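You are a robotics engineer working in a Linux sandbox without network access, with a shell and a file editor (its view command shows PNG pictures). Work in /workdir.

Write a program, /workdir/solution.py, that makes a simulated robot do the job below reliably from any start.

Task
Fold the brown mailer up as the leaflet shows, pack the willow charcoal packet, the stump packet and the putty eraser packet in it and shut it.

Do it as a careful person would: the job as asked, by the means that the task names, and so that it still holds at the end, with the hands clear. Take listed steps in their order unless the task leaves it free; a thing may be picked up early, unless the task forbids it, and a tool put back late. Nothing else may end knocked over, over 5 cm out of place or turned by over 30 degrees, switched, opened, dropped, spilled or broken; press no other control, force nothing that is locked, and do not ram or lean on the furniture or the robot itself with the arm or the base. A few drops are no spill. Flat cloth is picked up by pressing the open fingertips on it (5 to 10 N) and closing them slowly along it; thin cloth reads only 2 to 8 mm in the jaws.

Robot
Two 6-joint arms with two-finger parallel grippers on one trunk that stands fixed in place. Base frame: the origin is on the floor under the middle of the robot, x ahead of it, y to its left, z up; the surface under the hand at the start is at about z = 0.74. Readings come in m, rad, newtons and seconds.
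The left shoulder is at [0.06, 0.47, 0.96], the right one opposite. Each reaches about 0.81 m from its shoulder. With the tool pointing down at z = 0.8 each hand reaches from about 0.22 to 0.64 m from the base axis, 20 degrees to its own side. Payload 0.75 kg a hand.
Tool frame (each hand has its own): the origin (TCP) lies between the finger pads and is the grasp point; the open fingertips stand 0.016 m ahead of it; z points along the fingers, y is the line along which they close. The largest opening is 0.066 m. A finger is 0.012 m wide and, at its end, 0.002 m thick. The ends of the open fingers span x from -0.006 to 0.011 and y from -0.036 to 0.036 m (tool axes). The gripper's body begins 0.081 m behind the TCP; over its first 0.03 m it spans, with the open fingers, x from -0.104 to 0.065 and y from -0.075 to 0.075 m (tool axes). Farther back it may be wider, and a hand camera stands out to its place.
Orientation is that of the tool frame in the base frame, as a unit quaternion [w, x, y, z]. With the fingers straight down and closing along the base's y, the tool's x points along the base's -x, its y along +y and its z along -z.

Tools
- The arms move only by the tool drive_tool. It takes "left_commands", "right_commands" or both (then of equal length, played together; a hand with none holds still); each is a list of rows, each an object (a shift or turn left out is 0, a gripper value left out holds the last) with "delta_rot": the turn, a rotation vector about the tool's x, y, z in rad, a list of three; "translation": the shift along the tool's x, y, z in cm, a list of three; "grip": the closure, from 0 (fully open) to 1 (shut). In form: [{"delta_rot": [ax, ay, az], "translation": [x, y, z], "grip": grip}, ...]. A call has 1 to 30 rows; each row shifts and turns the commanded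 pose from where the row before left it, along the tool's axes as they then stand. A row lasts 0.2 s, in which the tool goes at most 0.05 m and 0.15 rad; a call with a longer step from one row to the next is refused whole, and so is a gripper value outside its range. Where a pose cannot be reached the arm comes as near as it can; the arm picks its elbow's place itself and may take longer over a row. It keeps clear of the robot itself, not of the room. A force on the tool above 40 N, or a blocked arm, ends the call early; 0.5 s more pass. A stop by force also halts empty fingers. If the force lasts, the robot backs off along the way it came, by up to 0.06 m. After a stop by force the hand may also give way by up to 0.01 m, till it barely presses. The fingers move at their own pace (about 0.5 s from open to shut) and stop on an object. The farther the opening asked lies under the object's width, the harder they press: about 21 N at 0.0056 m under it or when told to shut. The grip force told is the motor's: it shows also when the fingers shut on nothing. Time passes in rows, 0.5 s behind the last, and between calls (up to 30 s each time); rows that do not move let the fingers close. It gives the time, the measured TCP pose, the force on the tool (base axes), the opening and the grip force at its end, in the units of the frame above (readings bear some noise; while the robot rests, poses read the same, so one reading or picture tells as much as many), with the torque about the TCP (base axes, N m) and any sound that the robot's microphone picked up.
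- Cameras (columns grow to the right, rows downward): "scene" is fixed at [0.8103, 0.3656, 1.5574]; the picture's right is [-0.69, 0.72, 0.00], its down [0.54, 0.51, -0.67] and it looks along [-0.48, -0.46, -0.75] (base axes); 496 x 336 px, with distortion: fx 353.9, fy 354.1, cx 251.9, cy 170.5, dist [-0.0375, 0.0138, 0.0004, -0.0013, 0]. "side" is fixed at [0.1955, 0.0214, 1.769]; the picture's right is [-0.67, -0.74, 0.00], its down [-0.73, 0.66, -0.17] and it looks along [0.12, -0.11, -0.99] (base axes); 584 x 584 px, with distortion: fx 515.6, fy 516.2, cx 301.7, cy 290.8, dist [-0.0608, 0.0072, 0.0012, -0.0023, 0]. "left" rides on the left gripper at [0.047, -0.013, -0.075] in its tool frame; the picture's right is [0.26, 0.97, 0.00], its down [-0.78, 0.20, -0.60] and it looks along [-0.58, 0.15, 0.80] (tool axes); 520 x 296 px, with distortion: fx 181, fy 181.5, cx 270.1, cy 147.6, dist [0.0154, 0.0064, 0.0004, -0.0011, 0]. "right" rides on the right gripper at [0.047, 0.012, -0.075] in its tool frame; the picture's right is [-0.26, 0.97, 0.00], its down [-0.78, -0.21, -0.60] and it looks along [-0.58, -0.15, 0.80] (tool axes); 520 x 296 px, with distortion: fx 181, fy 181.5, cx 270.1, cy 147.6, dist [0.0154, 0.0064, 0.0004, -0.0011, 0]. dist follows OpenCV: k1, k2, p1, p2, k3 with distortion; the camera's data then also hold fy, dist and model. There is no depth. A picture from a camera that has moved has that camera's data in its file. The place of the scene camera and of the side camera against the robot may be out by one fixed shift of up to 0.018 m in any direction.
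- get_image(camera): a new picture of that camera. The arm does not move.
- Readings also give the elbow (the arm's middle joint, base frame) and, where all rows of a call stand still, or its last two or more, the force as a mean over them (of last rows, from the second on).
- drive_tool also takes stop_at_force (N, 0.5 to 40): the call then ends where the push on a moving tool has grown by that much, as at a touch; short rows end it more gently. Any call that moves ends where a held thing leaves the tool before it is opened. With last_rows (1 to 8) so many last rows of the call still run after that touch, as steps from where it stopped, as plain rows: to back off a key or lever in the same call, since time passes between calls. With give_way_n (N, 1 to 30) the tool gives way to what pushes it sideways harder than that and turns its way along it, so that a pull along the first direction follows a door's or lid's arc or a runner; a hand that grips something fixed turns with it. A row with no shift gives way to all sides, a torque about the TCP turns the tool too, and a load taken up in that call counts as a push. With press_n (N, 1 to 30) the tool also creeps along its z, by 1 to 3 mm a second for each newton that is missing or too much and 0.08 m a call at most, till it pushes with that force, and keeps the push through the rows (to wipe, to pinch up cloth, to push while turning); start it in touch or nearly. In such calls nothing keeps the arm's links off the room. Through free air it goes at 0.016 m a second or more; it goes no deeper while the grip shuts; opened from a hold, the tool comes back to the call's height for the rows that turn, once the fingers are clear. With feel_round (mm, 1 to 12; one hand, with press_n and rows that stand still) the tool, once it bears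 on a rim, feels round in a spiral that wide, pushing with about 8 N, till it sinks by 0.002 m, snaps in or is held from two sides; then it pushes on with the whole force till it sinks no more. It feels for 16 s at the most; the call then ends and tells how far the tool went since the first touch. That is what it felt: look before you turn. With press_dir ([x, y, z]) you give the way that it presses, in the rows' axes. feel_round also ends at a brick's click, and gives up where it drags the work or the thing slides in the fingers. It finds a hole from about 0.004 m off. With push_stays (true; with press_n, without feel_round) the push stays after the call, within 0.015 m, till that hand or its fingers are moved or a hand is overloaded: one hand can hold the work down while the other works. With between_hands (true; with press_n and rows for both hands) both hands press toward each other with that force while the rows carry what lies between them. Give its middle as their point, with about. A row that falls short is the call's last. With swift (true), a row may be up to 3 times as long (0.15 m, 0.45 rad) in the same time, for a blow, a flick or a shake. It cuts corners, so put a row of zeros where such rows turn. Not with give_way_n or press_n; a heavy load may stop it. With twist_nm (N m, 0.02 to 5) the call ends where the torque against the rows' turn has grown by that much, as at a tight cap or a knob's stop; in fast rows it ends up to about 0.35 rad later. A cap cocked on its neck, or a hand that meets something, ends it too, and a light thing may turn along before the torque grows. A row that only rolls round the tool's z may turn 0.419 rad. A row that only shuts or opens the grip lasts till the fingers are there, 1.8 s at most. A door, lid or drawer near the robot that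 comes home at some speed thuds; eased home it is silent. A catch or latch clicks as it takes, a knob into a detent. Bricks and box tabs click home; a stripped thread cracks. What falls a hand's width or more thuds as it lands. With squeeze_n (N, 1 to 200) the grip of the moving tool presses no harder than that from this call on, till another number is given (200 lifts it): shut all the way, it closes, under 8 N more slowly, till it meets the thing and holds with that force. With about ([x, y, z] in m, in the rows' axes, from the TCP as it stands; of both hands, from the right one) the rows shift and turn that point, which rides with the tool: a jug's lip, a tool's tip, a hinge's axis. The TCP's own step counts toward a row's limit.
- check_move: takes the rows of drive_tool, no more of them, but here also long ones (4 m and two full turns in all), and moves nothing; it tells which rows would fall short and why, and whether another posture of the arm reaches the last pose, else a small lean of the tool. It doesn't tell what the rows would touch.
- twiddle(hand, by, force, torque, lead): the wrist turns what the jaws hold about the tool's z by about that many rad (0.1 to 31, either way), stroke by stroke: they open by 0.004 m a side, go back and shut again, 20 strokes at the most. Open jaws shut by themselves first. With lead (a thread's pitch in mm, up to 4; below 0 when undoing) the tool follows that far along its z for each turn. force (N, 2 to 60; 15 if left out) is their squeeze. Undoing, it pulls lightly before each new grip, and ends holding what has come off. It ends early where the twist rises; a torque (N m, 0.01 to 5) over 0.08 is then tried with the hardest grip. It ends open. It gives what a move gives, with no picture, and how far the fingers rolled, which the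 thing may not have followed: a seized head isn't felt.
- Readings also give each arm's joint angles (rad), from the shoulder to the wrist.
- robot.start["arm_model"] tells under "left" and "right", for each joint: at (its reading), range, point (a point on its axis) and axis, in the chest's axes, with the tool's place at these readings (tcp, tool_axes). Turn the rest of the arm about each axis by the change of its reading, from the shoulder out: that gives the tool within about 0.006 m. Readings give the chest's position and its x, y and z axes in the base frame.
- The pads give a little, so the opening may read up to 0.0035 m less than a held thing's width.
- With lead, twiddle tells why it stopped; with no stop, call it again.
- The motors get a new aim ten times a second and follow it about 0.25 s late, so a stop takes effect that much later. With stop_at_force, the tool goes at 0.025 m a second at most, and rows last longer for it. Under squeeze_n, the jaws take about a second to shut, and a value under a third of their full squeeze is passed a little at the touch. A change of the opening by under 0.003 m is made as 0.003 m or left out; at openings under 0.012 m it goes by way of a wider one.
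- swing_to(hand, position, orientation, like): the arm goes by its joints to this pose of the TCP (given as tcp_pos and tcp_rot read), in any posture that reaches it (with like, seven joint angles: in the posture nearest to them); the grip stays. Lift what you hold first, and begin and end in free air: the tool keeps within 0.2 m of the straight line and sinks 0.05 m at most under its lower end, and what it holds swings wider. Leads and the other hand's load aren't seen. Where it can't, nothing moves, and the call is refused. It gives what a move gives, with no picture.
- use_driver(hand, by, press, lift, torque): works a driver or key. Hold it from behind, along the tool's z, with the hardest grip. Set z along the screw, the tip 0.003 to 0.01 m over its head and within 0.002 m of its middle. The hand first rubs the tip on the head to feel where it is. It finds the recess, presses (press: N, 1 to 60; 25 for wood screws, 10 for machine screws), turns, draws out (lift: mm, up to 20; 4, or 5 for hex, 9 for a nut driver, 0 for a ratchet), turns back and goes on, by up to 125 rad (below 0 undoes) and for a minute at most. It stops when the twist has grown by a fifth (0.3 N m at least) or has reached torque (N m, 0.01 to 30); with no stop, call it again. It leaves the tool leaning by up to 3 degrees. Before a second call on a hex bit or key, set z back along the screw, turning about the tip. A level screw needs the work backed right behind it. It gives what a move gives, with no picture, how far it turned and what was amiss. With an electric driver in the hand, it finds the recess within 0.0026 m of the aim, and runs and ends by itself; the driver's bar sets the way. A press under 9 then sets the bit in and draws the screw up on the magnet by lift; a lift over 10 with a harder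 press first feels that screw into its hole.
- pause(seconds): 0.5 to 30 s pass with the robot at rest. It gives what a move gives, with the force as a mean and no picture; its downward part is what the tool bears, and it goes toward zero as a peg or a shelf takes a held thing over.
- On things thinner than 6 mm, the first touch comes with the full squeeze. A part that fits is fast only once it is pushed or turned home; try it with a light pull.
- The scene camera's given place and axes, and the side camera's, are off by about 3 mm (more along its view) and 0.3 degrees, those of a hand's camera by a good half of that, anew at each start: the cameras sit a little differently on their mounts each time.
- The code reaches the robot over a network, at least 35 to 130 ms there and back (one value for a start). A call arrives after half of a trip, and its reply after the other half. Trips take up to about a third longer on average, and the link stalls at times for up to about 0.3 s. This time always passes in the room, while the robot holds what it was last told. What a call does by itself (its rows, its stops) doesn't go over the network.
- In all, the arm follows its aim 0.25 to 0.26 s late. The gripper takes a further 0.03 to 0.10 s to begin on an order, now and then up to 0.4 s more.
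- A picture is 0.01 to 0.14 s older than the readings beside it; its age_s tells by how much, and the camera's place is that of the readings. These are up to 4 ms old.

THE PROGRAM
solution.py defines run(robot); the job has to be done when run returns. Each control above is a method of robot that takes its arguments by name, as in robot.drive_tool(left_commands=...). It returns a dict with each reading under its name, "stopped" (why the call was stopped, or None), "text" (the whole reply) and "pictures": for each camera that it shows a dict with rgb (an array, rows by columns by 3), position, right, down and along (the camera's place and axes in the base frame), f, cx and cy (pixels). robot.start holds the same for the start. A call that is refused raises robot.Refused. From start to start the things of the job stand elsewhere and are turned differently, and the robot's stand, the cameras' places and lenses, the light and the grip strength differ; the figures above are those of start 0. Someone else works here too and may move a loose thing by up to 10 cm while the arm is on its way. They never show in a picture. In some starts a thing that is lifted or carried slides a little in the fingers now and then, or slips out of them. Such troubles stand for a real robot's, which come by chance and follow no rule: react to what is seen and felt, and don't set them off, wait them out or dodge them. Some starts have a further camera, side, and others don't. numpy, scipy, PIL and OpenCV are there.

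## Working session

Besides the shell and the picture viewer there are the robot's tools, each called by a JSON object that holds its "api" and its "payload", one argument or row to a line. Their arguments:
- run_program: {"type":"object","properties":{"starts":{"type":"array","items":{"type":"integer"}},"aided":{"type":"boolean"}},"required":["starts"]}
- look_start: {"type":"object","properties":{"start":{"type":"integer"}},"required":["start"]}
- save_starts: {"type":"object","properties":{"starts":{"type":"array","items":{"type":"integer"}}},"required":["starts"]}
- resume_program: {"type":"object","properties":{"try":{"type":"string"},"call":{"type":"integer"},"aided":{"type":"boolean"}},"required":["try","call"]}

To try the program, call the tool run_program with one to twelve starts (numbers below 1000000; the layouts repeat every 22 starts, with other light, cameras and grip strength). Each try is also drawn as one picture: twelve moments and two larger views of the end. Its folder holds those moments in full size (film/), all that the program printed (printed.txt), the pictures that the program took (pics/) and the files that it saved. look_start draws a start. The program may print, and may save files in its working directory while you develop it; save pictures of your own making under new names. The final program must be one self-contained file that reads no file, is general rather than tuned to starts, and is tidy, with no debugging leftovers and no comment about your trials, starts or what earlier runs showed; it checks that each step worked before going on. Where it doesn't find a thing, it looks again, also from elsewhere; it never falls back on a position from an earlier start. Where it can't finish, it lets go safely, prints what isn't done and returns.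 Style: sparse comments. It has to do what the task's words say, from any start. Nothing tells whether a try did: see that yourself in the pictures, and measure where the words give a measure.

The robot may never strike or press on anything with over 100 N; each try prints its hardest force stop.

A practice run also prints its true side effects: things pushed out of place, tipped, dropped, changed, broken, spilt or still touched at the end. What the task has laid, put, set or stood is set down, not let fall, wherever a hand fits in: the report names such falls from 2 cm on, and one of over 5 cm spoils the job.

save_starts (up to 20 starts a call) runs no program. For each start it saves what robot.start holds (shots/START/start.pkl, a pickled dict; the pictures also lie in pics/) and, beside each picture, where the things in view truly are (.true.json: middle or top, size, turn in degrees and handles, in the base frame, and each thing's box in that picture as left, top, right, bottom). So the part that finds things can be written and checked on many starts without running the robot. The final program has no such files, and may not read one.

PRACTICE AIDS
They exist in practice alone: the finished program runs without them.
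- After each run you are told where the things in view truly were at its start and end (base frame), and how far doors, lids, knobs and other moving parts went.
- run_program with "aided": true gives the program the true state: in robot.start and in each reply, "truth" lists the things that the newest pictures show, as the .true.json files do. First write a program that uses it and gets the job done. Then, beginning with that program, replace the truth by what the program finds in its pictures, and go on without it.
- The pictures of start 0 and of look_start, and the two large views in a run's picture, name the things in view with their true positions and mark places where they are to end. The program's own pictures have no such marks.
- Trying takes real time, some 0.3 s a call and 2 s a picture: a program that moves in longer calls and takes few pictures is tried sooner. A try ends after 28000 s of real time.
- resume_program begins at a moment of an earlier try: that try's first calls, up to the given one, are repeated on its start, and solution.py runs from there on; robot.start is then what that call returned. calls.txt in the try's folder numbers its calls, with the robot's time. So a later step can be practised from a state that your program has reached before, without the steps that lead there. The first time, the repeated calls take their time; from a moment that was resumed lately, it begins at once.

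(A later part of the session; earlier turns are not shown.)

```bash
cd /workdir; cat src/model.py src/steps.py
```

```text
from core import *

# The blank, flat: u runs from the front wall to the lid, v to the left. Each panel has its
# parent, a point on its crease, the way in which it leaves that crease, and its outline.
CARD = 2.8


def both_halves(half):
    return half + [(u, -v) for u, v in half[::-1]]


def side_panels(name, s):
    ear = [(55, 85), (55, 133), (96, 133), (110.5, 110), (111, 85)]
    wing = [(118, 77.1), (118, 82), (125, 98), (137, 113), (150, 125), (162, 131.7), (187.7, 131.7), (207.5, 77.1)]
    return {f"{name} {panel}": (parent, (0, s * outline[0][1]), (0, s), [(u, s * v) for u, v in outline])
            for panel, parent, outline in (
                ("front ear", "front", [(-u, v) for u, v in ear]),
                ("back ear", "back", ear),
                ("wing", "lid", wing),
                ("outer", "base", [(-53, 88.3), (-53, 151.25), (53, 151.25), (53, 88.3)]),
                ("top", name + " outer", [(-51, 151.25), (-51, 158.1), (51, 158.1), (51, 151.25)]),
                ("inner", name + " top", [(-49, 158.1), (-46.5, 220), (46.5, 220), (49, 158.1)]))}


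PANELS = {
    "base": (None, (0, 0), (1, 0), both_halves([(-51.5, 88.3), (51.5, 88.3)])),
    "front": ("base", (-51.5, 0), (-1, 0), both_halves([(-115, 85), (-51.5, 85)])),
    "back": ("base", (51.5, 0), (1, 0), both_halves([(51.5, 85), (114.5, 85)])),
    "lid": ("back", (114.5, 0), (1, 0), both_halves([(114.5, 77.1), (214.3, 77.1)])),
    "tuck": ("lid", (214.3, 0), (1, 0), both_halves([(214.3, 72.3), (252, 72.3), (262, 69.6), (269, 62.3), (272, 52)])),
    **side_panels("left", 1), **side_panels("right", -1),
}
CORNER = np.array([118, 226])


def chart_blank():
    """Which panel covers each mm of the blank; and points along all edges, with panel and outward normal."""
    chart, edges = np.full((394, 453), -1, np.int32), []
    for i, (_, _, _, outline) in enumerate(PANELS.values()):
        outline = np.array(outline, np.float32)
        cv2.fillPoly(chart, [np.int32(np.round(outline + CORNER)[:, ::-1])], i)
        sense = np.sign(cv2.contourArea(outline, True))
        for a, b in zip(outline, np.roll(outline, -1, 0)):
            n, along = int(length(b - a) / 5), (b - a) / length(b - a)
            edges += [(i, *(a + (b - a) * (k + 0.5) / n), 0, sense * along[1], -sense * along[0], 0) for k in range(n)]
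    edges = np.array(edges)
    return chart, edges[:, 0].astype(int), edges[:, 1:4], edges[:, 4:]


CHART, EDGE_PANEL, EDGE_POINT, EDGE_NORMAL = chart_blank()


def apply(R, vectors):
    return (R @ vectors[..., None])[..., 0]


class Mailer:
    """Where the blank's base lies and how far each crease is folded."""

    def __init__(self, x, y, yaw, angles=None):
        self.x, self.y, self.yaw = self.place = np.array([x, y, yaw], float)
        self.angles = dict.fromkeys(PANELS, 0.0) if angles is None else dict(angles)
        self.axes = rz(np.radians(yaw))

    def folded(self, angles):
        return Mailer(*self.place, {**self.angles, **angles})

    def moved(self, place):
        return Mailer(*place, self.angles)

    def at(self, u, v, z=0.0):
        return np.array([self.x, self.y, TABLE]) + self.axes @ [u, v, z]

    def local(self, p):
        return (p - self.at(0, 0)) @ self.axes

    def lean(self, azimuth, tilt, roll=0, skew=0, side=1):
        return self.axes @ lean(side * azimuth, tilt, side * roll, side * skew)

    def frame(self, panel, known=None):
        """(R, t): the panel's point (u, v) of the flat blank, h over its middle plane, is at R (u, v, h) + t."""
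        parent, pivot, out, _ = PANELS[panel]
        if parent is None:
            return self.axes, self.at(0, 0, CARD / 2)
        R, t = known[parent] if known else self.frame(parent)
        angle, pivot = np.radians(self.angles[panel]), np.array([*pivot, 0.0])
        fold = ry(-angle * out[0]) if out[0] else rx(angle * out[1])
        return R @ fold, t + R @ (pivot - fold @ pivot)

    def frames(self):
        known = {}
        for panel in PANELS:
            known[panel] = self.frame(panel, known)
        return [np.array(part) for part in zip(*known.values())]

    def on(self, panel, u, v, h=0.0):
        R, t = self.frame(panel)
        return R @ [u, v, h] + t

    def edges(self):
        R, t = self.frames()
        return apply(R[EDGE_PANEL], EDGE_POINT) + t[EDGE_PANEL]

    def surface(self, step):
        cells = grid(*[np.arange(step // 2, n, step) for n in CHART.shape])
        panel = CHART[tuple(cells.T)]
        (R, t), cells, panel = self.frames(), cells[panel >= 0], panel[panel >= 0]
        return apply(R[panel][..., :2], cells - CORNER) + t[panel]

    def hit(self, origin, rays):
        """The panel that each ray meets first (-1 for none), and how far along."""
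        R, t = self.frames()
        start, way = (origin - t)[:, None] @ R, rays @ R
        depth = -start[..., 2] / np.where(way[..., 2] == 0, 1e-9, way[..., 2])
        cell = np.clip(start[..., :2] + depth[..., None] * way[..., :2] + CORNER + 0.5, 0, np.array(CHART.shape) - 1).astype(int)
        depth[(CHART[cell[..., 0], cell[..., 1]] != np.arange(len(R))[:, None]) | (depth <= 0)] = 1e6
        return np.where(depth.min(0) < 1e6, depth.argmin(0), -1), depth.min(0)


def spring_back(fold):
    """The angle at which a crease stays after a fold."""
    return max(0.0, 0.535 * (fold - 10.5))
from model import *

# How each hand is held for a step: azimuth, tilt and roll as for the left side of the blank;
# for "roll" the roll, skew and place along the wall; for a hold the tilt and roll.
ATTITUDE = {
    "left": {"front ear": (-90, 45, 90), "back ear": (-75, 55, 90), "side": (-90, 42, -90), "roll": (90, 13, -4),
             "front": (40, 180), "lid": (65, 180)},
    "right": {"front ear": (-100, 35, 60), "back ear": (-75, 55, 90), "side": (-90, 42, -90), "roll": (90, 18, -8),
              "front": (42, 0), "back": (70, 0), "lid": (70, 180)},
}
HOLDS = {"front": (-96.5, 50, 40), "back": (95.5, 70, 85), "lid": (172, 50, 100)}
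CREASING = 90


class Steps:
    """The moves that fold and pack the mailer, each from where the model has it."""

    def note(self, *a, **k): pass
    tips = tab = note

    def expect(self, angles):
        self.box = self.box.folded(angles)

    def rise(self, arm, height=120, back=0):
        p, R = arm.aim()
        p = p - R[:, 2] * back
        arm.move((p, R), (np.r_[p[:2], max(p[2], TABLE + height)], R))

    def lift(self, holder, height):
        p, R = holder.aim()
        holder.move((p + UP * (height - holder.raised), R), step=6)
        holder.raised = height

    def drag_way(self, place):
        return self.box.place + (place - self.box.place) * np.minimum(np.outer(np.linspace(0, 1, 9), [1.4, 1.4, 1]), 1)

    def carry_way(self, place):
        return np.linspace(self.box.place, place, 9)

    def drag(self, place, depth=12):
        """Slides the flat blank with both fingertips on its base."""
        arm, box, way = self.left, self.box, [self.box.moved(step) for step in self.drag_way(place)]
        R = box.lean(0, 0)
        self.travel(arm, (box.at(0, 0, 90), R), OPEN)
        arm.move((box.at(0, 0, 12), R))
        arm.settle()
        arm.move((box.at(0, 0, CARD - depth), R), step=3)
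        arm.move(*[(m.at(0, 0, CARD - depth), m.lean(0, 0)) for m in way[1:]], step=8)
        self.box = way[-1]
        arm.move((self.box.at(0, 0, 12), self.box.lean(0, 0)), step=5)
        self.rise(arm)

    def pinch_ear(self, wall, depth=5, tilt=3.6):
        """Starts the fold of a left ear that lies flat: one fingertip at its edge, the other on top by its crease."""
        arm, box = self.left, self.box
        u, inward = 76 if wall == "back" else -76, -box.axes[:, 1]
        R = box.lean(-90, tilt, -90)
        p = box.at(u, 137.5) + toward(R, inward) * OPEN / 2
        self.travel(arm, (p + UP * 70, R), OPEN)
        arm.pressing = True
        arm.move((p + UP * 25, R), (p + UP * 8, R), step=9)
        arm.anchor()
        arm.move((p - UP * 0.2, R), step=3)
        self.tips("down")
        arm.jaws(50, rows=1)
        arm.move((p - UP * depth, R), step=3)
        arm.jaws(0, squeeze=7, rows=1)
        self.tips("squeezed")
        width, tip = arm.width, arm.now()[0] + toward(R, inward) * arm.width / 2
        tip[2] = TABLE + CARD - depth

        def turned(a, lift=0):
            R = box.lean(-90, -a, -90)
            return tip + (48 - width) * (UP * sin(a) + inward * (1 - cos(a))) + UP * lift - toward(R, inward) * width / 2, R

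        arm.move(*[turned(a) for a in (-2, 0, 2, *range(5, 46, 5))])
        self.tips("45")
        arm.pressing = False
        arm.jaws(60, rows=1)
        arm.move(turned(38, 16), turned(15, 45), turned(0, 90), step=15)
        self.expect({f"left {wall} ear": 17})

    def raise_wall(self, wall):
        """Takes the wall's left ear by its faces and turns the wall up with it."""
        arm, box = self.left, self.box
        ear, (u, skew, top) = f"left {wall} ear", (80, 30, 80) if wall == "back" else (-78, 0, 45)

        def grasp(a):
            R, t = box.folded({wall: a, ear: 45}).frame(ear)
            return R @ [u, 85 + 24, 0] + t, R @ lean(-90 - skew, 90, -90)

        p, R = grasp(0)
        aside = box.axes @ [0, 35, 0]
        self.travel(arm, (p + aside + UP * 90, R), 36)
        arm.move((p + aside + UP * 2, R))
        arm.settle()
        arm.move((p + UP, R), step=8)
        arm.jaws(0, rows=1)
        self.note("ear held")
        arm.move(*[grasp(a) for a in np.linspace(0, top, 13)[1:]], step=15)
        self.note("wall up")
        arm.move(*[grasp(a) for a in np.linspace(top, spring_back(top) + 3, 7)[1:]], step=15)
        arm.jaws(36, rows=1)
        self.rise(arm, back=70)
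        self.expect({wall: spring_back(top), ear: 22})

    def fold_wall(self, wall, dwell=0):
        """Takes the wall's left ear by its faces and lays the wall right over, so that it springs back to upright."""
        arm, box = self.left, self.box
        ear, (g, skew, roll) = f"left {wall} ear", (1, 39, 90) if wall == "back" else (-1, 42, -90)

        def grasp(a, skew=skew):
            R, t = box.folded({wall: a, ear: np.interp(a, [0, 30, 60, 100, 155], [50, 40, 30, 0, -30])}).frame(ear)
            return R @ [87 * g, 108, 0] + t - UP * np.interp(a, [30, 90], [0, 1.5]), R @ lean(-90 - g * skew, 90, roll)

        start = box.angles[wall]
        p, R = grasp(start)
        aside = box.axes @ [0, 38, 0]
        self.travel(arm, (p + aside + UP * 70, grasp(start, skew - 15)[1]), 36)
        arm.move((p + aside + UP * 2, R))
        arm.settle()
        arm.move((p + UP, R), step=8)
        arm.jaws(0, rows=1)
        arm.move(*[grasp(a) for a in np.linspace(start, 152, 24)[1:]], step=15)
        arm.wait(dwell)
        self.note("over")
        arm.move(*[grasp(a) for a in np.linspace(152, 90, 11)[1:]], step=15)
        arm.jaws(30, rows=1)
        p, R = arm.aim()
        arm.move((p - R[:, 2] * 40, R), (p - R[:, 2] * 60 + aside * 2, R))
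        self.expect({wall: 85, ear: 0})

    def hold(self, arm, panel):
        """Takes the front wall from above, or the back wall or the lid from the side, by its faces."""
        (tilt, roll), (u, v, depth), (R, t) = ATTITUDE[arm.name][panel], HOLDS[panel], self.box.frame(panel)
        p, R = R @ [u, v * arm.side, 0] + t, R @ ry(np.sign(u) * np.pi / 2) @ lean(-90 * arm.side, tilt, roll * arm.side)
        self.travel(arm, (p - R[:, 2] * (depth + 20) + UP * 50, R), 44)
        arm.move((p - R[:, 2] * depth, R))
        arm.anchor()
        arm.move((p, R), step=15)
        arm.jaws(0, rows=4)
        arm.holds, arm.raised = panel, 0

    def let_go(self, arm):
        arm.jaws(36)
        (p, R), depth = arm.aim(), HOLDS[arm.holds][2]
        arm.holds = None
        arm.move((p - R[:, 2] * depth, R), (p - R[:, 2] * (depth + 20) + UP * 50, R))

    def carry(self, arm, place=None, angle=None):
        """Slides the box over the table, or turns the held panel, with the arm that holds it."""
        box, panel, (p, R), way = self.box, arm.holds, arm.aim(), []
        p, arm.raised = p - UP * arm.raised, 0
        R0, t0 = box.frame(panel)
        new = np.r_[box.place if place is None else place, box.angles[panel] if angle is None else angle]
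        for *place, angle in np.linspace(np.r_[box.place, box.angles[panel]], new, 9)[1:]:
            self.box = box.moved(place).folded({panel: angle})
            R1, t1 = self.box.frame(panel)
            way.append((R1 @ R0.T @ (p - t0) + t1, R1 @ R0.T @ R))
        arm.move(*way, step=10)

    def sweep_ear(self, arm, wall, dwell=CREASING):
        box, s = self.box, arm.side
        panel, g = f"{arm.name} {wall} ear", 1 if wall == "back" else -1
        R = box.lean(*ATTITUDE[arm.name][wall + " ear"], side=s)

        def push(a):
            return box.folded({panel: a}).on(panel, g * np.interp(a, [50, 95], [80, 66]), s * 122, -4), R

        p = push(-25)[0]
        away, clear = box.axes @ [0, s * 70, 45], box.axes @ [0, s * 100, 85]
        self.travel(arm, (p + clear, R), 0)
        arm.move((p + away, R), (p + away / 4, R))
        arm.anchor()
        arm.move((p, R), *[push(a) for a in range(-15, 151, 11)], step=8)
        arm.wait(dwell)
        self.note("ear")
        arm.move(*[push(a) for a in range(140, 49, -15)], step=10)
        p = push(50)[0]
        arm.move((p + away, R), (p + clear, R))
        self.expect({panel: 85})

    def raise_side(self, arm):
        """The other hand lifts the box, so that a finger gets under the side's free edge and can turn it up."""
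        box, s = self.box, arm.side
        inward, R = box.axes @ [0, -s, 0], box.lean(*ATTITUDE[arm.name]["side"], side=s)

        def hook(a, ahead=2.0):
            m = box.folded({arm.name + " outer": a})
            tip = m.on(arm.name + " inner", -25, s * 220, -1.4) + R[:, 2] * 22
            if a + box.angles[arm.name + " top"] + box.angles[arm.name + " inner"] > 48:
                tip = m.on(arm.name + " inner", -25, s * 198, -1.4)
            return tip + inward * ahead + toward(R, inward) * 22 + UP * max(0, TABLE + 7 - tip[2]), R

        p = hook(0, -34)[0]
        self.travel(arm, (p + UP * 110, R), 44)
        self.lift(arm.other, 26)
        arm.move((p + UP * 14, R))
        arm.anchor()
        arm.move((p, R), step=5)
        self.tips("before", arm)
        arm.move(hook(0), hook(10), step=6)
        self.lift(arm.other, 0)
        arm.move(*[hook(a) for a in np.linspace(12, 96, 22)], step=10)
        self.note("side up")
        arm.move(*[hook(a) for a in range(88, 39, -8)], step=15)
        self.rise(arm, back=50)
        self.expect({arm.name + " outer": 42})

    def roll_side(self, arm):
        """One finger pushes the inner wall over and down, the other comes down outside, and the jaws close."""
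        box, s = self.box, arm.side
        inward = box.axes @ [0, -s, 0]
        roll, skew, u = ATTITUDE[arm.name]["roll"]
        R = box.lean(-90, 0, roll, skew, side=s)

        def inner(p, opening=48):
            return p - toward(R, inward) * opening / 2, R

        def behind(a):
            return box.folded({arm.name + " outer": a}).on(arm.name + " inner", u, s * 200, -10)

        start = box.angles[arm.name + " outer"]
        p = inner(behind(start) - inward * 34)[0]
        self.travel(arm, (p + UP * 70, R), 48)
        arm.move((p, R))
        arm.anchor()
        arm.move(*[inner(behind(a)) for a in np.linspace(start, 84, 8)], step=10)
        arm.move(*[inner(box.at(u, s * (85 + 39 * cos(a)), 65 + 37 * sin(a))) for a in range(100, 181, 10)], step=6)
        arm.move(inner(box.at(u, s * 46, 20)), inner(box.at(u, s * 46, 9)), step=6)
        self.tab("down", arm)
        gaps = np.arange(44, 15, -4)
        arm.play([inner(box.at(u, s * (92 - w), 9), w) for w in gaps], gaps, squeeze_n=15)
        p = box.at(u, s * 85.5, 9)
        arm.move((p, R), step=1, opening=0)
        arm.jaws(0, squeeze=21)
        self.tab("shut", arm)
        arm.jaws(0, squeeze=6, rows=1)
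        arm.move(*[(p, box.lean(-90, -tilt, roll, skew, side=s)) for tilt in (3, 6, 9, 9)])
        self.tab("tilted", arm)
        arm.jaws(24, rows=1)
        self.tab("open", arm)
        self.expect({f"{arm.name} {panel}": 90 for panel in ("outer", "top", "inner", "front ear", "back ear")})
        arm.move((p - R[:, 2] * 40, R), (box.at(u, s * 85, 82), R))
        arm.jaws(0, rows=1)
        arm.settle()
        arm.pressing = True
        arm.move((box.at(u, s * 84, 59), R), step=3)
        self.tab("pressed", arm)
        arm.pressing = False
        self.rise(arm, back=70)

    def bend_lid(self):
        """Bends the lid back, to make room for the hand."""
        arm, box = self.right, self.box
        R = box.lean(30, 40)

        def push(a):
            return box.folded({"lid": a}).on("lid", 190, -48, 3), R

        p = push(20)[0]
        self.travel(arm, (p - R[:, 2] * 70, R), 0)
        arm.move((p, R))
        arm.anchor()
        arm.move(*[push(a) for a in range(10, -86, -5)], step=12)
        self.note("lid back")
        arm.move(*[push(a) for a in range(-75, -14, 10)], (p - R[:, 2] * 70, R), step=15)
        self.expect({"lid": -40})

    def pick(self, p, R):
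        arm = self.right
        self.travel(arm, (p + UP * 90, R), 62)
        arm.move((p + UP * 30, R))
        arm.anchor()
        arm.move((p, R), step=6)
        arm.jaws(0, squeeze=8, rows=1)
        arm.move((p + UP * 20, R), (p + UP * 75, R), step=15)

    def put(self, goal, R):
        arm, box, width = self.right, self.box, self.right.width
        over = np.r_[goal[:2], TABLE + 100]
        self.travel(arm, (box.at(-15, -170, 115), R))
        arm.move((over, R), (over - UP * 15, R))
        arm.anchor()
        arm.move((goal + UP * 10, R), (goal, R), step=6)
        arm.settle(2)
        self.tips("down", arm)
        arm.jaws(width + 7, rows=2)
        arm.move((over + UP * 20, R), step=12)
        arm.move((box.at(-15, -150, 135), R))

    def fold_wing(self, arm, keep=False):
        """One finger sweeps the wing round while the other passes behind the lid; with keep, the jaws then hold both."""
        box, s = self.box, arm.side
        panel, (tilt, roll), F = arm.name + " wing", ATTITUDE[arm.name]["lid"], box.frame("lid")[0]
        R, forward = F @ ry(np.pi / 2) @ lean(-90 * s, tilt, roll * s), F[:, 2]

        def push(a):
            give = 30 * cos(min(a, 100)) * forward - 9 * s * sin(a) * F[:, 1]
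            return box.folded({panel: a}).on(panel, 172, s * 117, -3) + give - forward * 30, R

        p = push(0)[0] - forward * 58
        self.travel(arm, (p - R[:, 2] * 60 + UP * 50, R), 60)
        arm.move((p - R[:, 2] * 40, R), (p, R))
        arm.anchor()
        arm.move(*[push(a) for a in range(0, 131, 10)], step=8)
        if keep:
            gaps = np.arange(56, 7, -4)
            heights = np.minimum(gaps - 2, (gaps + 8) * 30 / 68)
            arm.play([(box.on("lid", 172, s * (77 - np.sqrt(36 ** 2 - n ** 2)), n - w / 2), R) for w, n in zip(gaps, heights)], gaps)
            arm.jaws(0, rows=2)
            arm.holds, arm.raised = "lid", 0
            self.expect({panel: 172})
        else:
            arm.move(push(143), step=8)
            arm.wait(30)
            self.note("wing")
            p = push(90)[0] + F[:, 1] * s * 40
            arm.move(push(125), push(110), (p, R), (p - R[:, 2] * 40 + UP * 50, R), step=12)
            self.expect({panel: 90})

    def fold_tuck(self):
        """One finger sweeps the tuck over and down, the other comes down behind the lid."""
        arm, box = self.left, self.box
        R, back = box.lean(-90, 0), box.axes[:, 0]

        def push(a):
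            grip, give = box.on("lid", 172, 25), turn(-box.axes[:, 1] * np.radians(7 + 10 * cos(a)))
            return grip + give @ (box.folded({"tuck": a}).on("tuck", 256, 25, 6) - grip) + back * 30, R

        p = box.on("tuck", 256, 25, -30) + back * 30
        self.travel(arm, (p + UP * 70, R), 60)
        arm.move((p, R))
        arm.anchor()
        arm.move(*[push(a) for a in range(0, 121, 10)], step=8)
        self.expect({"tuck": 120})
        gaps, p = np.arange(56, 39, -4), arm.aim()[0]
        arm.play([(p - back * (60 - w) / 2, R) for w in gaps], gaps)
        arm.holds, arm.raised = "lid", 0

    def shut_lid(self):
        """Lowers the lid between the jaws till the tuck is inside the front wall, then presses it home."""
        arm = self.left
        self.carry(arm, angle=64)
        self.note("tuck in")
        box, back = self.box, self.box.axes[:, 0]

        def press(a, w):
            R = box.lean(-90, 0, 0, np.interp(a, [64, 85], [29, 0]))
            return box.folded({"lid": a}).on("lid", 180, 25, -1.4) - toward(R, back) * w / 2, R

        arm.move(press(64, 40), step=8)
        steps = [(64, 48), (65, 56), (67, 66)] + [(a, 66) for a in range(70, 97, 3)]
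        arm.pressing = True
        arm.play([press(a, w) for a, w in steps], [w for _, w in steps])
        self.note("pressed")
        arm.pressing, arm.holds = False, None
        self.rise(arm, 170)
        self.expect({"lid": 90, "tuck": 90, "right wing": 100})
```

```bash
cd /workdir; cat src/plan.py src/job.py dev/harness.py; cat solution.py
```

```text
from steps import *


def outside(gaps):
    return length(np.maximum(gaps, 0)) + np.minimum(gaps.max(-1), 0)


def placed(points, places):
    """Points about the origin, turned and shifted to each of the places."""
    return points @ rz(-np.radians(places[:, 2])) + (places * [1, 1, 0])[:, None]


def thinned(points, cell=12):
    return points[np.unique(np.round(points / cell), axis=0, return_index=True)[1]]


class Room:
    """What the hands and the card have to keep off: the robot's platform, the leaflet, the board with its packets."""

    def __init__(self):
        self.near, self.far, self.board = 190.0, 648.0, None

    def gap(self, points):
        x, z = points[..., 0], points[..., 2]
        gap = np.minimum(outside(np.stack([x - 185, z - 833], -1)), self.far + 0.68 * np.maximum(z - TABLE - 28, 0) - x)
        if self.board is None:
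            return gap
        local = abs((points - [*self.board[:2], TABLE]) @ rz(np.radians(self.board[2])))
        return np.min([gap, outside(local - [70, 130, 18]), outside(local - [58, 105, 34])], 0)


class Ghost:
    """Stands in for an arm while steps are rehearsed, and notes its poses."""

    def __init__(self, arm, box):
        self.arm, self.name, self.side, self.width = arm, arm.name, arm.side, 45.0
        self.opening, self.holds, self.raised = arm.opening, arm.holds, arm.raised
        self.poses, self.openings, self.legs = [], [], []
        if arm.holds:
            p, R = arm.aim()
            self.move((box.local(p) + UP * TABLE, box.axes.T @ R))

    def play(self, poses, opening=None, **_):
        self.openings += list(np.broadcast_to(self.opening if opening is None else opening, len(poses)))
        self.poses += poses
        self.opening = self.openings[-1]

    def move(self, *way, opening=None, **_):
        self.play(list(way), opening)

    def jaws(self, opening, **_):
        self.opening = opening

    def aim(self):
        return self.poses[-1]

    def rest(self, *_):
        pass

    now, anchor, settle, wait = aim, rest, rest, rest

    def slack(self, places):
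        p, R = map(np.array, zip(*self.poses))
        q, slack = self.arm.solve(placed(p, places), rz(np.radians(places[:, 2]))[:, None] @ R)
        jumps = abs(np.diff(q, axis=1, prepend=q[:, :1])).max(2)
        jumps[:, self.legs] = 0
        return np.where(jumps.max(1) > 2.5, -50, slack.min(1))

    def sweep(self):
        return np.vstack([self.arm.hand(w) @ R.T + p for (p, R), w in zip(self.poses, self.openings)])


class Rehearsal(Steps):
    """Goes through steps with the mailer at the origin and without moving, to tell where there is room for them."""

    def __init__(self, job, script):
        self.left, self.right = Ghost(job.left, job.box), Ghost(job.right, job.box)
        self.left.other, self.right.other = self.right, self.left
        self.room, self.box = job.room, job.box.moved((0, 0, 0))
        card = self.box.edges()
        self.card = thinned(card[(card[:, 2] < TABLE + 50) | (card[:, 0] > 150)])
        self.rests = np.array([(-51, -88, 0), (-51, 88, 0) if self.box.angles["front"] > 60 else (-96, 133, 0)])
        script(self)

    def travel(self, arm, pose, opening=None):
        arm.legs.append(len(arm.poses))
        arm.move(pose, opening=opening)

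    def margins(self, places):
        ghosts = [ghost for ghost in (self.left, self.right) if ghost.poses]
        margins = np.min([ghost.slack(places) for ghost in ghosts], 0)
        hands = thinned(np.vstack([ghost.sweep() for ghost in ghosts]))
        points = np.vstack([hands[(hands[:, 2] < 870) | (hands[:, 0] > 180)], self.card])
        for i in np.nonzero(margins > -5)[0]:
            margins[i] = min(margins[i], self.room.gap(placed(points, places[i:i + 1])).min())
        return np.minimum(margins, placed(self.rests, places)[..., 0].min(1) - self.room.near + 20)

    def best_place(self, start, home, way):
        """A place near home that has room for the steps and that the card can be slid to from start, and that room."""
        places = np.vstack([start, grid(np.arange(320, 461, 14.0), np.arange(40, 311, 18), np.arange(-35, 22, 7))])
        margins = self.margins(places)
        worth = np.minimum(margins, 15) - length((places - home) * [1, 1, 4]) / 16
        worth[0] += 3
        for i in np.argsort(-worth):
            gaps = self.room.gap(placed(self.card, way(places[i]))).min(1)
            if gaps.min() >= min(gaps[0], gaps[-1], 12) - 2:
                return places[i], margins[i]
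from see import *
from plan import *

# Azimuth from the way out from the shoulder, tilt, roll and distance of the pictures for calibration.
SURVEY = ((0, 0, 0, 360), (-35, 25, 70, 290), (0, 40, 150, 280), (50, 30, 0, 270), (35, 25, -70, 290), (0, 15, -140, 260), (-50, 35, 0, 270))
# Where the mailer is best worked on, if there is room.
FLAT, LEFT, RIGHT, PACKING = (372, 225, -7), (385, 148, 0), (375, 115, 0), (370, 90, -5)
PACKETS = {"willow charcoal": (115, 40, 16), "stump": (105, 36, 16), "putty eraser": (50, 40, 16)}


class Job(Steps):
    def __init__(self, robot):
        self.left, self.right = Arm(robot, "left"), Arm(robot, "right")
        self.left.other, self.right.other = self.right, self.left
        self.room, self.box = Room(), Mailer(375, 150, 0)

    def clearance(self, arm):
        """A function that tells how near the arm comes to anything at each of some joint positions."""
        others, girth = arm.other.cloud(arm.other.q_aim, arm.other.opening)
        things, forearm = cKDTree(np.vstack([self.box.surface(10), others[girth == 0]])), cKDTree(others[girth > 0])

        def gaps(joints, opening):
            points, girth = arm.cloud(joints, opening)
            near = [tree.query(points, distance_upper_bound=120)[0] for tree in (things, forearm)]
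            return (np.min([near[0], near[1] - 40, self.room.gap(points), points[..., 2] - TABLE], 0) - girth).min(-1)

        return gaps

    def travel(self, arm, pose, opening=None):
        """Through free air to pose, by the shortest of a few ways that keeps clear of everything."""
        gaps, (p0, R0), (p1, R1), routes = self.clearance(arm), arm.aim(), pose, []
        upright = [(np.array([330, 300 * arm.side, 1000]), lean(-40 * arm.side, 15))]
        for via in ([], upright):
            for up, out, back in ((0, 0, 0), (50, 0, 0), (0, 0, 50), (30, 60, 0), (110, 0, 0), (90, 120, 0)):
                shift = [0, out * arm.side, up]
                ends = [[(p + shift - R[:, 2] * back, R)] for p, R in ((p0, R0), (p1, R1))]
                ends = [end if up + back and arm.solve(*end[0])[1] > 0 else [] for end in ends]
                joints = arm.arc(ends[0] + via + ends[1] + [pose])
                cost = (np.maximum(28 - gaps(joints, max(arm.opening, opening or 0)), 0) ** 2).sum()
                routes.append((cost + 4 * len(joints), joints))
                if cost < 4:
                    break
            if cost < 4:
                break
        arm.drive(min(routes, key=lambda route: route[0])[1], opening)

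    def park(self, arm):
        self.travel(arm, (np.array([260.0, 560.0 * arm.side, 980.0]), lean(20 * arm.side, 10)), OPEN)

    def snap(self, arm):
        return View(arm, arm.robot.get_image(camera=arm.name)["pictures"][arm.name])

    def view(self, arm, target, azimuth, tilt, roll=0, distance=290):
        """A picture of target from about that direction and distance."""
        gaps, changes = self.clearance(arm), grid(np.arange(-60, 61, 15), [-10, 0, 10, 20, 30], [0, 40, 80])
        for turned, tilted, farther in changes[np.argsort(length(changes * [1, 1.5, 0.5]), kind="stable")]:
            R = lean(azimuth + turned, tilt + tilted, roll)
            p = target - R @ ([43, -12 * arm.side, -91] + (distance + farther) * np.array([-0.27, 0.08 * arm.side, 0.96]))
            q, slack = arm.solve(p, R)
            if slack > 3 and gaps(q, OPEN) > 30:
                self.travel(arm, (p, R), OPEN)
                break
        return self.snap(arm)

    def outward(self, arm, target):
        return np.degrees(np.arctan2(*(target - arm.shoulder)[1::-1]))

    def calibrate(self):
        """Finds the flat blank, and by pictures of it from all round where the hands truly are."""
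        outlines, views = [], []
        for arm, attitudes in ((self.left, SURVEY[:-1]), (self.right, SURVEY), (self.left, SURVEY[-1:])):
            self.park(arm.other)
            for azimuth, *rest in attitudes:
                target = self.box.at(40, 0)
                view = self.view(arm, target, self.outward(arm, target) + azimuth * arm.side, rest[0], rest[1] * arm.side, rest[2])
                box = find_box([view], self.box, *((56, 12) if outlines else (182, 54)))
                box, outline = fit([view], box, {}, place=(0.01, 0.01, 0.01), nudge=(30, 6), reaches=(16, 12, 8, 5, 3, 2.5))
                self.report("survey", box.agreement, view)
                if box.agreement > 0.5:
                    outlines += outline
                    self.box, error = calibrate((self.left, self.right), outlines, self.box if len(outlines) > 1 else box)
        self.room.near, self.room.far = self.box.edges()[:, 0].min(), max(self.room.far, self.box.edges()[:, 0].max())
        return error

    def look(self, arm, loose=None, azimuth=-60, target=(10, 30, 50)):
        u, v, z = target
        view = self.view(arm, self.box.at(u, v * arm.side, z), self.box.yaw + azimuth * arm.side, 25)
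        self.box = locate([view], self.box, loose or {})

    def station(self, home, script):
        """Slides the held box to where there is room for the steps of script."""
        holder = self.left if self.left.holds else self.right
        place, margin = Rehearsal(self, script).best_place(self.box.place, home, self.carry_way)
        self.report("station", place, margin)
        if length(place - self.box.place) > 0:
            self.carry(holder, place)
            self.lift(holder, -3)
            self.look(holder.other)

    def report(self, *_):
        pass

    def walls(self):
        def script(steps):
            for step in (steps.pinch_ear, steps.raise_wall, steps.fold_wall):
                step("back")
                step("front")

        L = self.left
        for _ in range(4):
            place, margin = Rehearsal(self, script).best_place(self.box.place, FLAT, self.drag_way)
            self.report("station", place, margin)
            if length(place - self.box.place) == 0:
                break
            self.drag(place)
            self.look(L, target=(10, 60, 0))
        for wall in ("back", "front"):
            self.pinch_ear(wall)
            self.look(L, {f"left {wall} ear": (0, 45)}, target=(10, 60, 0))
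        for wall in ("back", "front"):
            self.raise_wall(wall)
            self.look(L, {wall: (0, 60), f"left {wall} ear": (0, 50)})
        for wall in ("back", "front"):
            self.fold_wall(wall, 25 if wall == "front" else 0)
            self.look(L, {wall: (20, 100), f"left {wall} ear": (-30, 40)})

    def left_side(self):
        L, R = self.left, self.right

        def first(steps):
            steps.hold(steps.right, "front")

        def front_ear(steps):
            steps.sweep_ear(steps.left, "front")
            steps.let_go(steps.right)
            steps.hold(steps.right, "back")

        if Rehearsal(self, first).margins(self.box.place[None])[0] < 5:
            self.hold(L, "front")
            place, margin = Rehearsal(self, first).best_place(self.box.place, LEFT, self.carry_way)
            self.report("station", place, margin)
            self.carry(L, place)
            self.let_go(L)
            self.look(L)
        self.hold(R, "front")
        self.station(LEFT, front_ear)
        self.carry(R, angle=79)
        self.look(L)
        self.sweep_ear(L, "front")
        self.carry(R, angle=89)
        self.let_go(R)
        self.look(L, {"left front ear": (0, 110)})
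        self.hold(R, "back")
        self.station(LEFT, lambda steps: steps.sweep_ear(steps.left, "back"))
        self.sweep_ear(L, "back", 0)
        self.look(L, {"left back ear": (0, 110)})
        self.station(LEFT, lambda steps: steps.raise_side(steps.left))
        self.raise_side(L)
        self.carry(R, angle=89)
        self.lift(R, -2)
        self.look(L, {"left outer": (0, 90)})
        self.station(LEFT, lambda steps: (steps.roll_side(steps.left), steps.let_go(steps.right)))
        self.roll_side(L)
        self.let_go(R)
        self.look(L)

    def right_side(self):
        L, R = self.left, self.right
        self.hold(L, "front")
        for wall in ("back", "front"):
            self.station(RIGHT, lambda steps: steps.sweep_ear(steps.right, wall))
            self.sweep_ear(R, wall)
            self.look(R, {f"right {wall} ear": (0, 110)})
        self.station(RIGHT, lambda steps: steps.raise_side(steps.right))
        self.raise_side(R)
        self.lift(L, -2)
        self.look(R, {"right outer": (0, 90)})
        self.station(RIGHT, lambda steps: steps.roll_side(steps.right))
        self.roll_side(R)
        self.look(R)

    def pack(self):
        L, R = self.left, self.right
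        self.station(PACKING, lambda steps: steps.bend_lid())
        self.bend_lid()
        self.look(R, {"lid": (-60, 10)})
        self.station(PACKING, lambda steps: [steps.put(steps.box.at(-3, 5, z), steps.box.lean(90, 22, 180)) for z in (10, 42)])
        for level, name in enumerate(PACKETS):
            centre, yaw = self.find_packet(name)
            goal = self.box.at(-3, 5, CARD + 16 * level + 7)
            options = [(lean(yaw + end, tilt, roll), self.box.lean(90, tilt, roll))
                       for tilt in (22, 28, 34)[:level + 1] for roll in (180, 0) for end in (0, 180)]
            slack = [min(R.solve(centre, a)[1], R.solve(centre + UP * 90, a)[1], R.solve(goal, b)[1], 10) for a, b in options]
            self.report("packet", name, max(slack))
            attitude, in_box = options[np.argmax(slack)]
            self.pick(centre - UP, attitude)
            self.put(goal, in_box)
            self.look(R)

    def lid(self):
        L, R = self.left, self.right

        def script(steps):
            steps.let_go(steps.left)
            steps.hold(steps.left, "lid")
            steps.carry(steps.left, angle=0)
            steps.fold_wing(steps.right, True)
            steps.let_go(steps.left)
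            steps.fold_wing(steps.left)
            steps.carry(steps.right, angle=28)
            steps.fold_tuck()
            steps.let_go(steps.right)
            steps.shut_lid()

        self.station(RIGHT, script)
        self.let_go(L)
        self.look(R, {"lid": (-60, 10)}, target=(40, 0, 90))
        self.hold(L, "lid")
        self.carry(L, angle=0)
        self.look(R, target=(40, 0, 90))
        self.fold_wing(R, True)
        self.let_go(L)
        self.look(L, target=(40, 0, 90))
        self.fold_wing(L)
        self.carry(R, angle=28)
        self.look(L, {"left wing": (0, 120)}, target=(20, 0, 90))
        self.fold_tuck()
        self.let_go(R)
        self.shut_lid()
        self.look(L, {"lid": (0, 95)})
"dev job: logging, checkpoints, truth beside the estimate"
import sys,os,pickle,inspect,time; sys.path[:0]=['/workdir/src','/workdir/dev']
from job import *
import job
np.set_printoptions(precision=1,suppress=True,linewidth=220)
_log=[None]
def P(*a):
    if _log[0] is None: _log[0]=open('log.txt','w')
    print(*a,file=_log[0],flush=True)
def short(n): return n.replace('brown mailer ','').replace('lid wing','wing').replace('tuck flap','tuck').replace('wall top','top').replace(' wall','')
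PIVOT={'front':(-51.5,0),'back':(51.5,0),'lid':(114.5,0),'tuck':(214.3,0)}
for n,s in (('left',1),('right',-1)):
    PIVOT.update({n+' front ear':(-83.7,s*85),n+' back ear':(83.7,s*85),n+' wing':(162.85,s*77.1),n+' outer':(0,s*88.3),n+' top':(0,s*151.25),n+' inner':(0,s*158.1)})
class Spy:
    "counts and logs the calls"
    def __init__(s,robot,n=0,check=True): s.r=robot; s.n=n; s.start=robot.start; s.Refused=robot.Refused; s.check=check; s.t=0; s.truth={}; s.last=None; s.pic=None
    def __getattr__(s,name):
        if name.startswith('__'): raise AttributeError(name)
        def f(**k):
            if name=='drive_tool' and s.check:
                c=s.r.check_move(**{a:b for a,b in k.items() if a.endswith('commands')}); s.n+=1
                if c['text']!='every row is in reach': P('  CHECK',s.n,c['text'][:300])
            o=getattr(s.r,name)(**k); s.n+=1
            if name!='get_image':
                s.t=o.get('t',s.t); s.last=o
                t=[l for l in o['text'].split('\n') if l and not l.startswith(('left','right','chest','t:','stops so'))]
                if t or o['stopped']: P('  call',s.n,str(t or o['stopped'])[:250])
            else: s.truth={short(t['name']):t for t in o.get('truth',[])}; s.pic=o['pictures'][k['camera']]
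            return o
        return f
def truth_box(S,old):
    m=S.get('brown mailer'); ang={k:t['now'] for k,t in S.items() if k in PANELS and 'now' in t}
    A=dict(old.angles) if old else dict.fromkeys(PANELS,0.0); A.update(ang); M=Mailer(0,0,0,A)
    a=[];x=[]
    if m: a.append([0,0]); x.append(m['centre'][:2])
    for k in ang:
        p=PANELS[k][0]; ok=True
        while p!='base': ok&=p in ang; p=PANELS[p][0]
        if ok: a.append(M.on(k,*PIVOT[k])[:2]); x.append(S[k]['pivot'][:2])
    if len(a)<3: return Mailer(*old.place,A)
    a=np.array(a)@[1,1j]; x=1000*np.array(x)@[1,1j]; yaw=np.angle(((x-x.mean())*(a-a.mean()).conj()).sum()); c=x.mean()-np.exp(1j*yaw)*a.mean()
    return Mailer(c.real,c.imag,np.degrees(yaw),A)
def ab(k): return k.replace('left ','L').replace('right ','R').replace('front ear','fe').replace('back ear','be')
def show(b,S=None): return '(%.0f %.0f %.1f) '%tuple(b.place)+' '.join('%s=%.0f%s'%(ab(k),a,'?' if S and k not in S else '') for k,a in b.angles.items() if abs(a)>1.7)
DRY=False
class Dev(Job):
    notes=True; use_truth=True; gauge=np.zeros(3); extra=('scene',)
    @property
    def spy(s): return s.left.robot
    def G(s,place):
        "true place -> own frame"
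        return np.r_[(rz(np.radians(s.gauge[2]))@[*place[:2],0])[:2]+s.gauge[:2],place[2]+s.gauge[2]]
    def true(s,cams,S=None):
        S=dict(S or {})
        for c in cams: s.spy.get_image(camera=c); S.update(s.spy.truth)
        return S
    def tbox(s,S):
        b=truth_box(S,s.box)
        return b if (b.place==s.box.place).all() else b.moved(s.G(b.place))
    def report(s,tag,*a):
        P(tag,*['%.2f'%x if isinstance(x,float) else x for x in a if not isinstance(x,View)])
    def snap(s,arm):
        v=super().snap(arm); v.picture=s.spy.pic; v.truth=s.spy.truth; v.n=s.spy.n; s.views=getattr(s,'views',[])[-3:]+[v]
        pickle.dump(dict(arm=arm.name,pic=s.spy.pic,arms=[{k:x for k,x in a.__dict__.items() if k not in('robot','other')} for a in (s.left,s.right)],truth=v.truth,box=s.box,gauge=s.gauge),open('v%04d.pkl'%v.n,'wb'))
        return v
    def calibrate(s):
        e=super().calibrate(); S=s.true(('scene',),s.spy.truth)
        if 'brown mailer' in S:
            t=truth_box(S,None); a=s.box.yaw-t.yaw; s.gauge=np.r_[s.box.place[:2]-(rz(np.radians(a))@[t.x,t.y,0])[:2],a]
            P('CAL err %.2f'%e,'box',s.box.place,'true',t.place,*[f'{a.name} {np.degrees(a.offsets)} {a.shift} {a.mount[:3]}' for a in (s.left,s.right)])
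    def board_truth(s):
        S={short(t['name']):t for t in s.spy.start['truth']}
        if 'stump packet' not in S: S=s.true(('right',),S)
        t=S['stump packet']; s.room.board=s.G([*(1000*np.array(t['centre'][:2])),t['yaw']])
    def look(s,arm,loose=None,*a,**k):
        before=s.box; t0=time.process_time(); super().look(arm,loose,*a,**k); est=s.box; v=s.views[-1]; s.box=before
        S=s.true(s.extra,v.truth); b=s.tbox(S); m=S.get('brown mailer',{}); step=[f.function for f in inspect.stack(0)[1:3]]
        pickle.dump(dict(views=[v.n],before=before,loose=loose or {},truth=b,seen=list(S),est=est),open('l%04d.pkl'%v.n,'wb'))
        P('look',arm.name[0],'#%d t%.0f'%(v.n,s.spy.t),show(b,S),'z %.0f'%(1000*m.get('centre',[0,0,0])[2]-741.4),'tilt',m.get('tilt'),'| err',est.place-b.place,'ag %.2f'%est.agreement,
          ' '.join('%s%+.0f'%(ab(k),est.angles[k]-b.angles[k]) for k in b.angles if k in S and abs(est.angles[k]-b.angles[k])>2.5),'cpu %.1f'%(time.process_time()-t0))
        s.box=b if s.use_truth else est
    def find_packet(s,name):
        R=s.right; c=np.r_[s.room.board[:2],770]; v=s.view(R,c,s.outward(R,c),0,0,300); t=s.true(('scene',),v.truth)[name+' packet']; p=s.G([*(1000*np.array(t['centre'][:2])),t['yaw']])
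        return np.r_[p[:2],1000*t['centre'][2]],p[2]
    def note(s,tag):
        if not s.notes: return
        S=s.true(('scene',)); b=s.tbox(S)
        P('   ',tag,'#%d'%s.spy.n,show(b,S),*[f'| {a.name[0]} at {b.local(a.now()[0])} err {(a.now()[0]-a.aim()[0])@b.axes} w {a.width:.1f}' for a in (s.left,s.right) if length(b.local(a.now()[0]))<250])
    def tips(s,tag,arm=None):
        if not s.notes: return
        a=arm or s.left; S=s.true((a.name,)); b=s.tbox(S); p,R=a.now(); T=[b.local(p+k*R[:,1]*a.width/2) for k in (1,-1)]
        P('   ',tag,'#%d'%s.spy.n,show(b,S),'tips',*T,'w %.1f'%a.width,'err',(p-a.aim()[0])@b.axes,'F',s.spy.last[a.name+'_contact_force'])
    def tab(s,tag,a):
        if not s.notes: return
        h=a.name; S=s.true((h,)); b=s.tbox(S); A=[b.angles[f'{h} {k}'] for k in ('outer','top','inner')]
        P('   ',tag,'#%d'%s.spy.n,np.array(A),'tab',b.local(b.on(h+' inner',0,a.side*222.1))[1:].round(2).tolist(),'w %.1f'%a.width,'at',b.local(a.now()[0]),'f/b %.0f %.0f'%(b.angles['front'],b.angles['back']),'tilt',S.get('brown mailer',{}).get('tilt'),[k for k in ('outer','top','inner') if f'{h} {k}' not in S] or '')
    def save(s,name):
        r=s.spy; s.left.robot=s.right.robot=None; s.views=[]; pickle.dump((s.__dict__,r.n),open(name+'.pkl','wb')); s.left.robot=s.right.robot=r; P('SAVED',name,'call',r.n)
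def begin(robot,resume=None,cls=Dev,check=True):
    if hasattr(robot,'dry'): return robot.dry(resume)
    if resume:
        d,n=pickle.load(open('/workdir/runs/'+resume+'.pkl','rb')); J=cls.__new__(cls); J.__dict__.update(d); J.left.robot=J.right.robot=Spy(robot,n,check); J.left.pressing=J.right.pressing=False
        return J
    return cls(Spy(robot,0,check))
import sys; sys.path.insert(0,'/workdir/dev')
from harness import *
def run(robot):
    J=begin(robot); J.calibrate(); J.board_truth(); J.save('a')
    J.walls(); J.save('b'); J.left_side(); J.save('c'); J.right_side(); J.save('d'); J.pack(); J.save('e'); J.lid()
```

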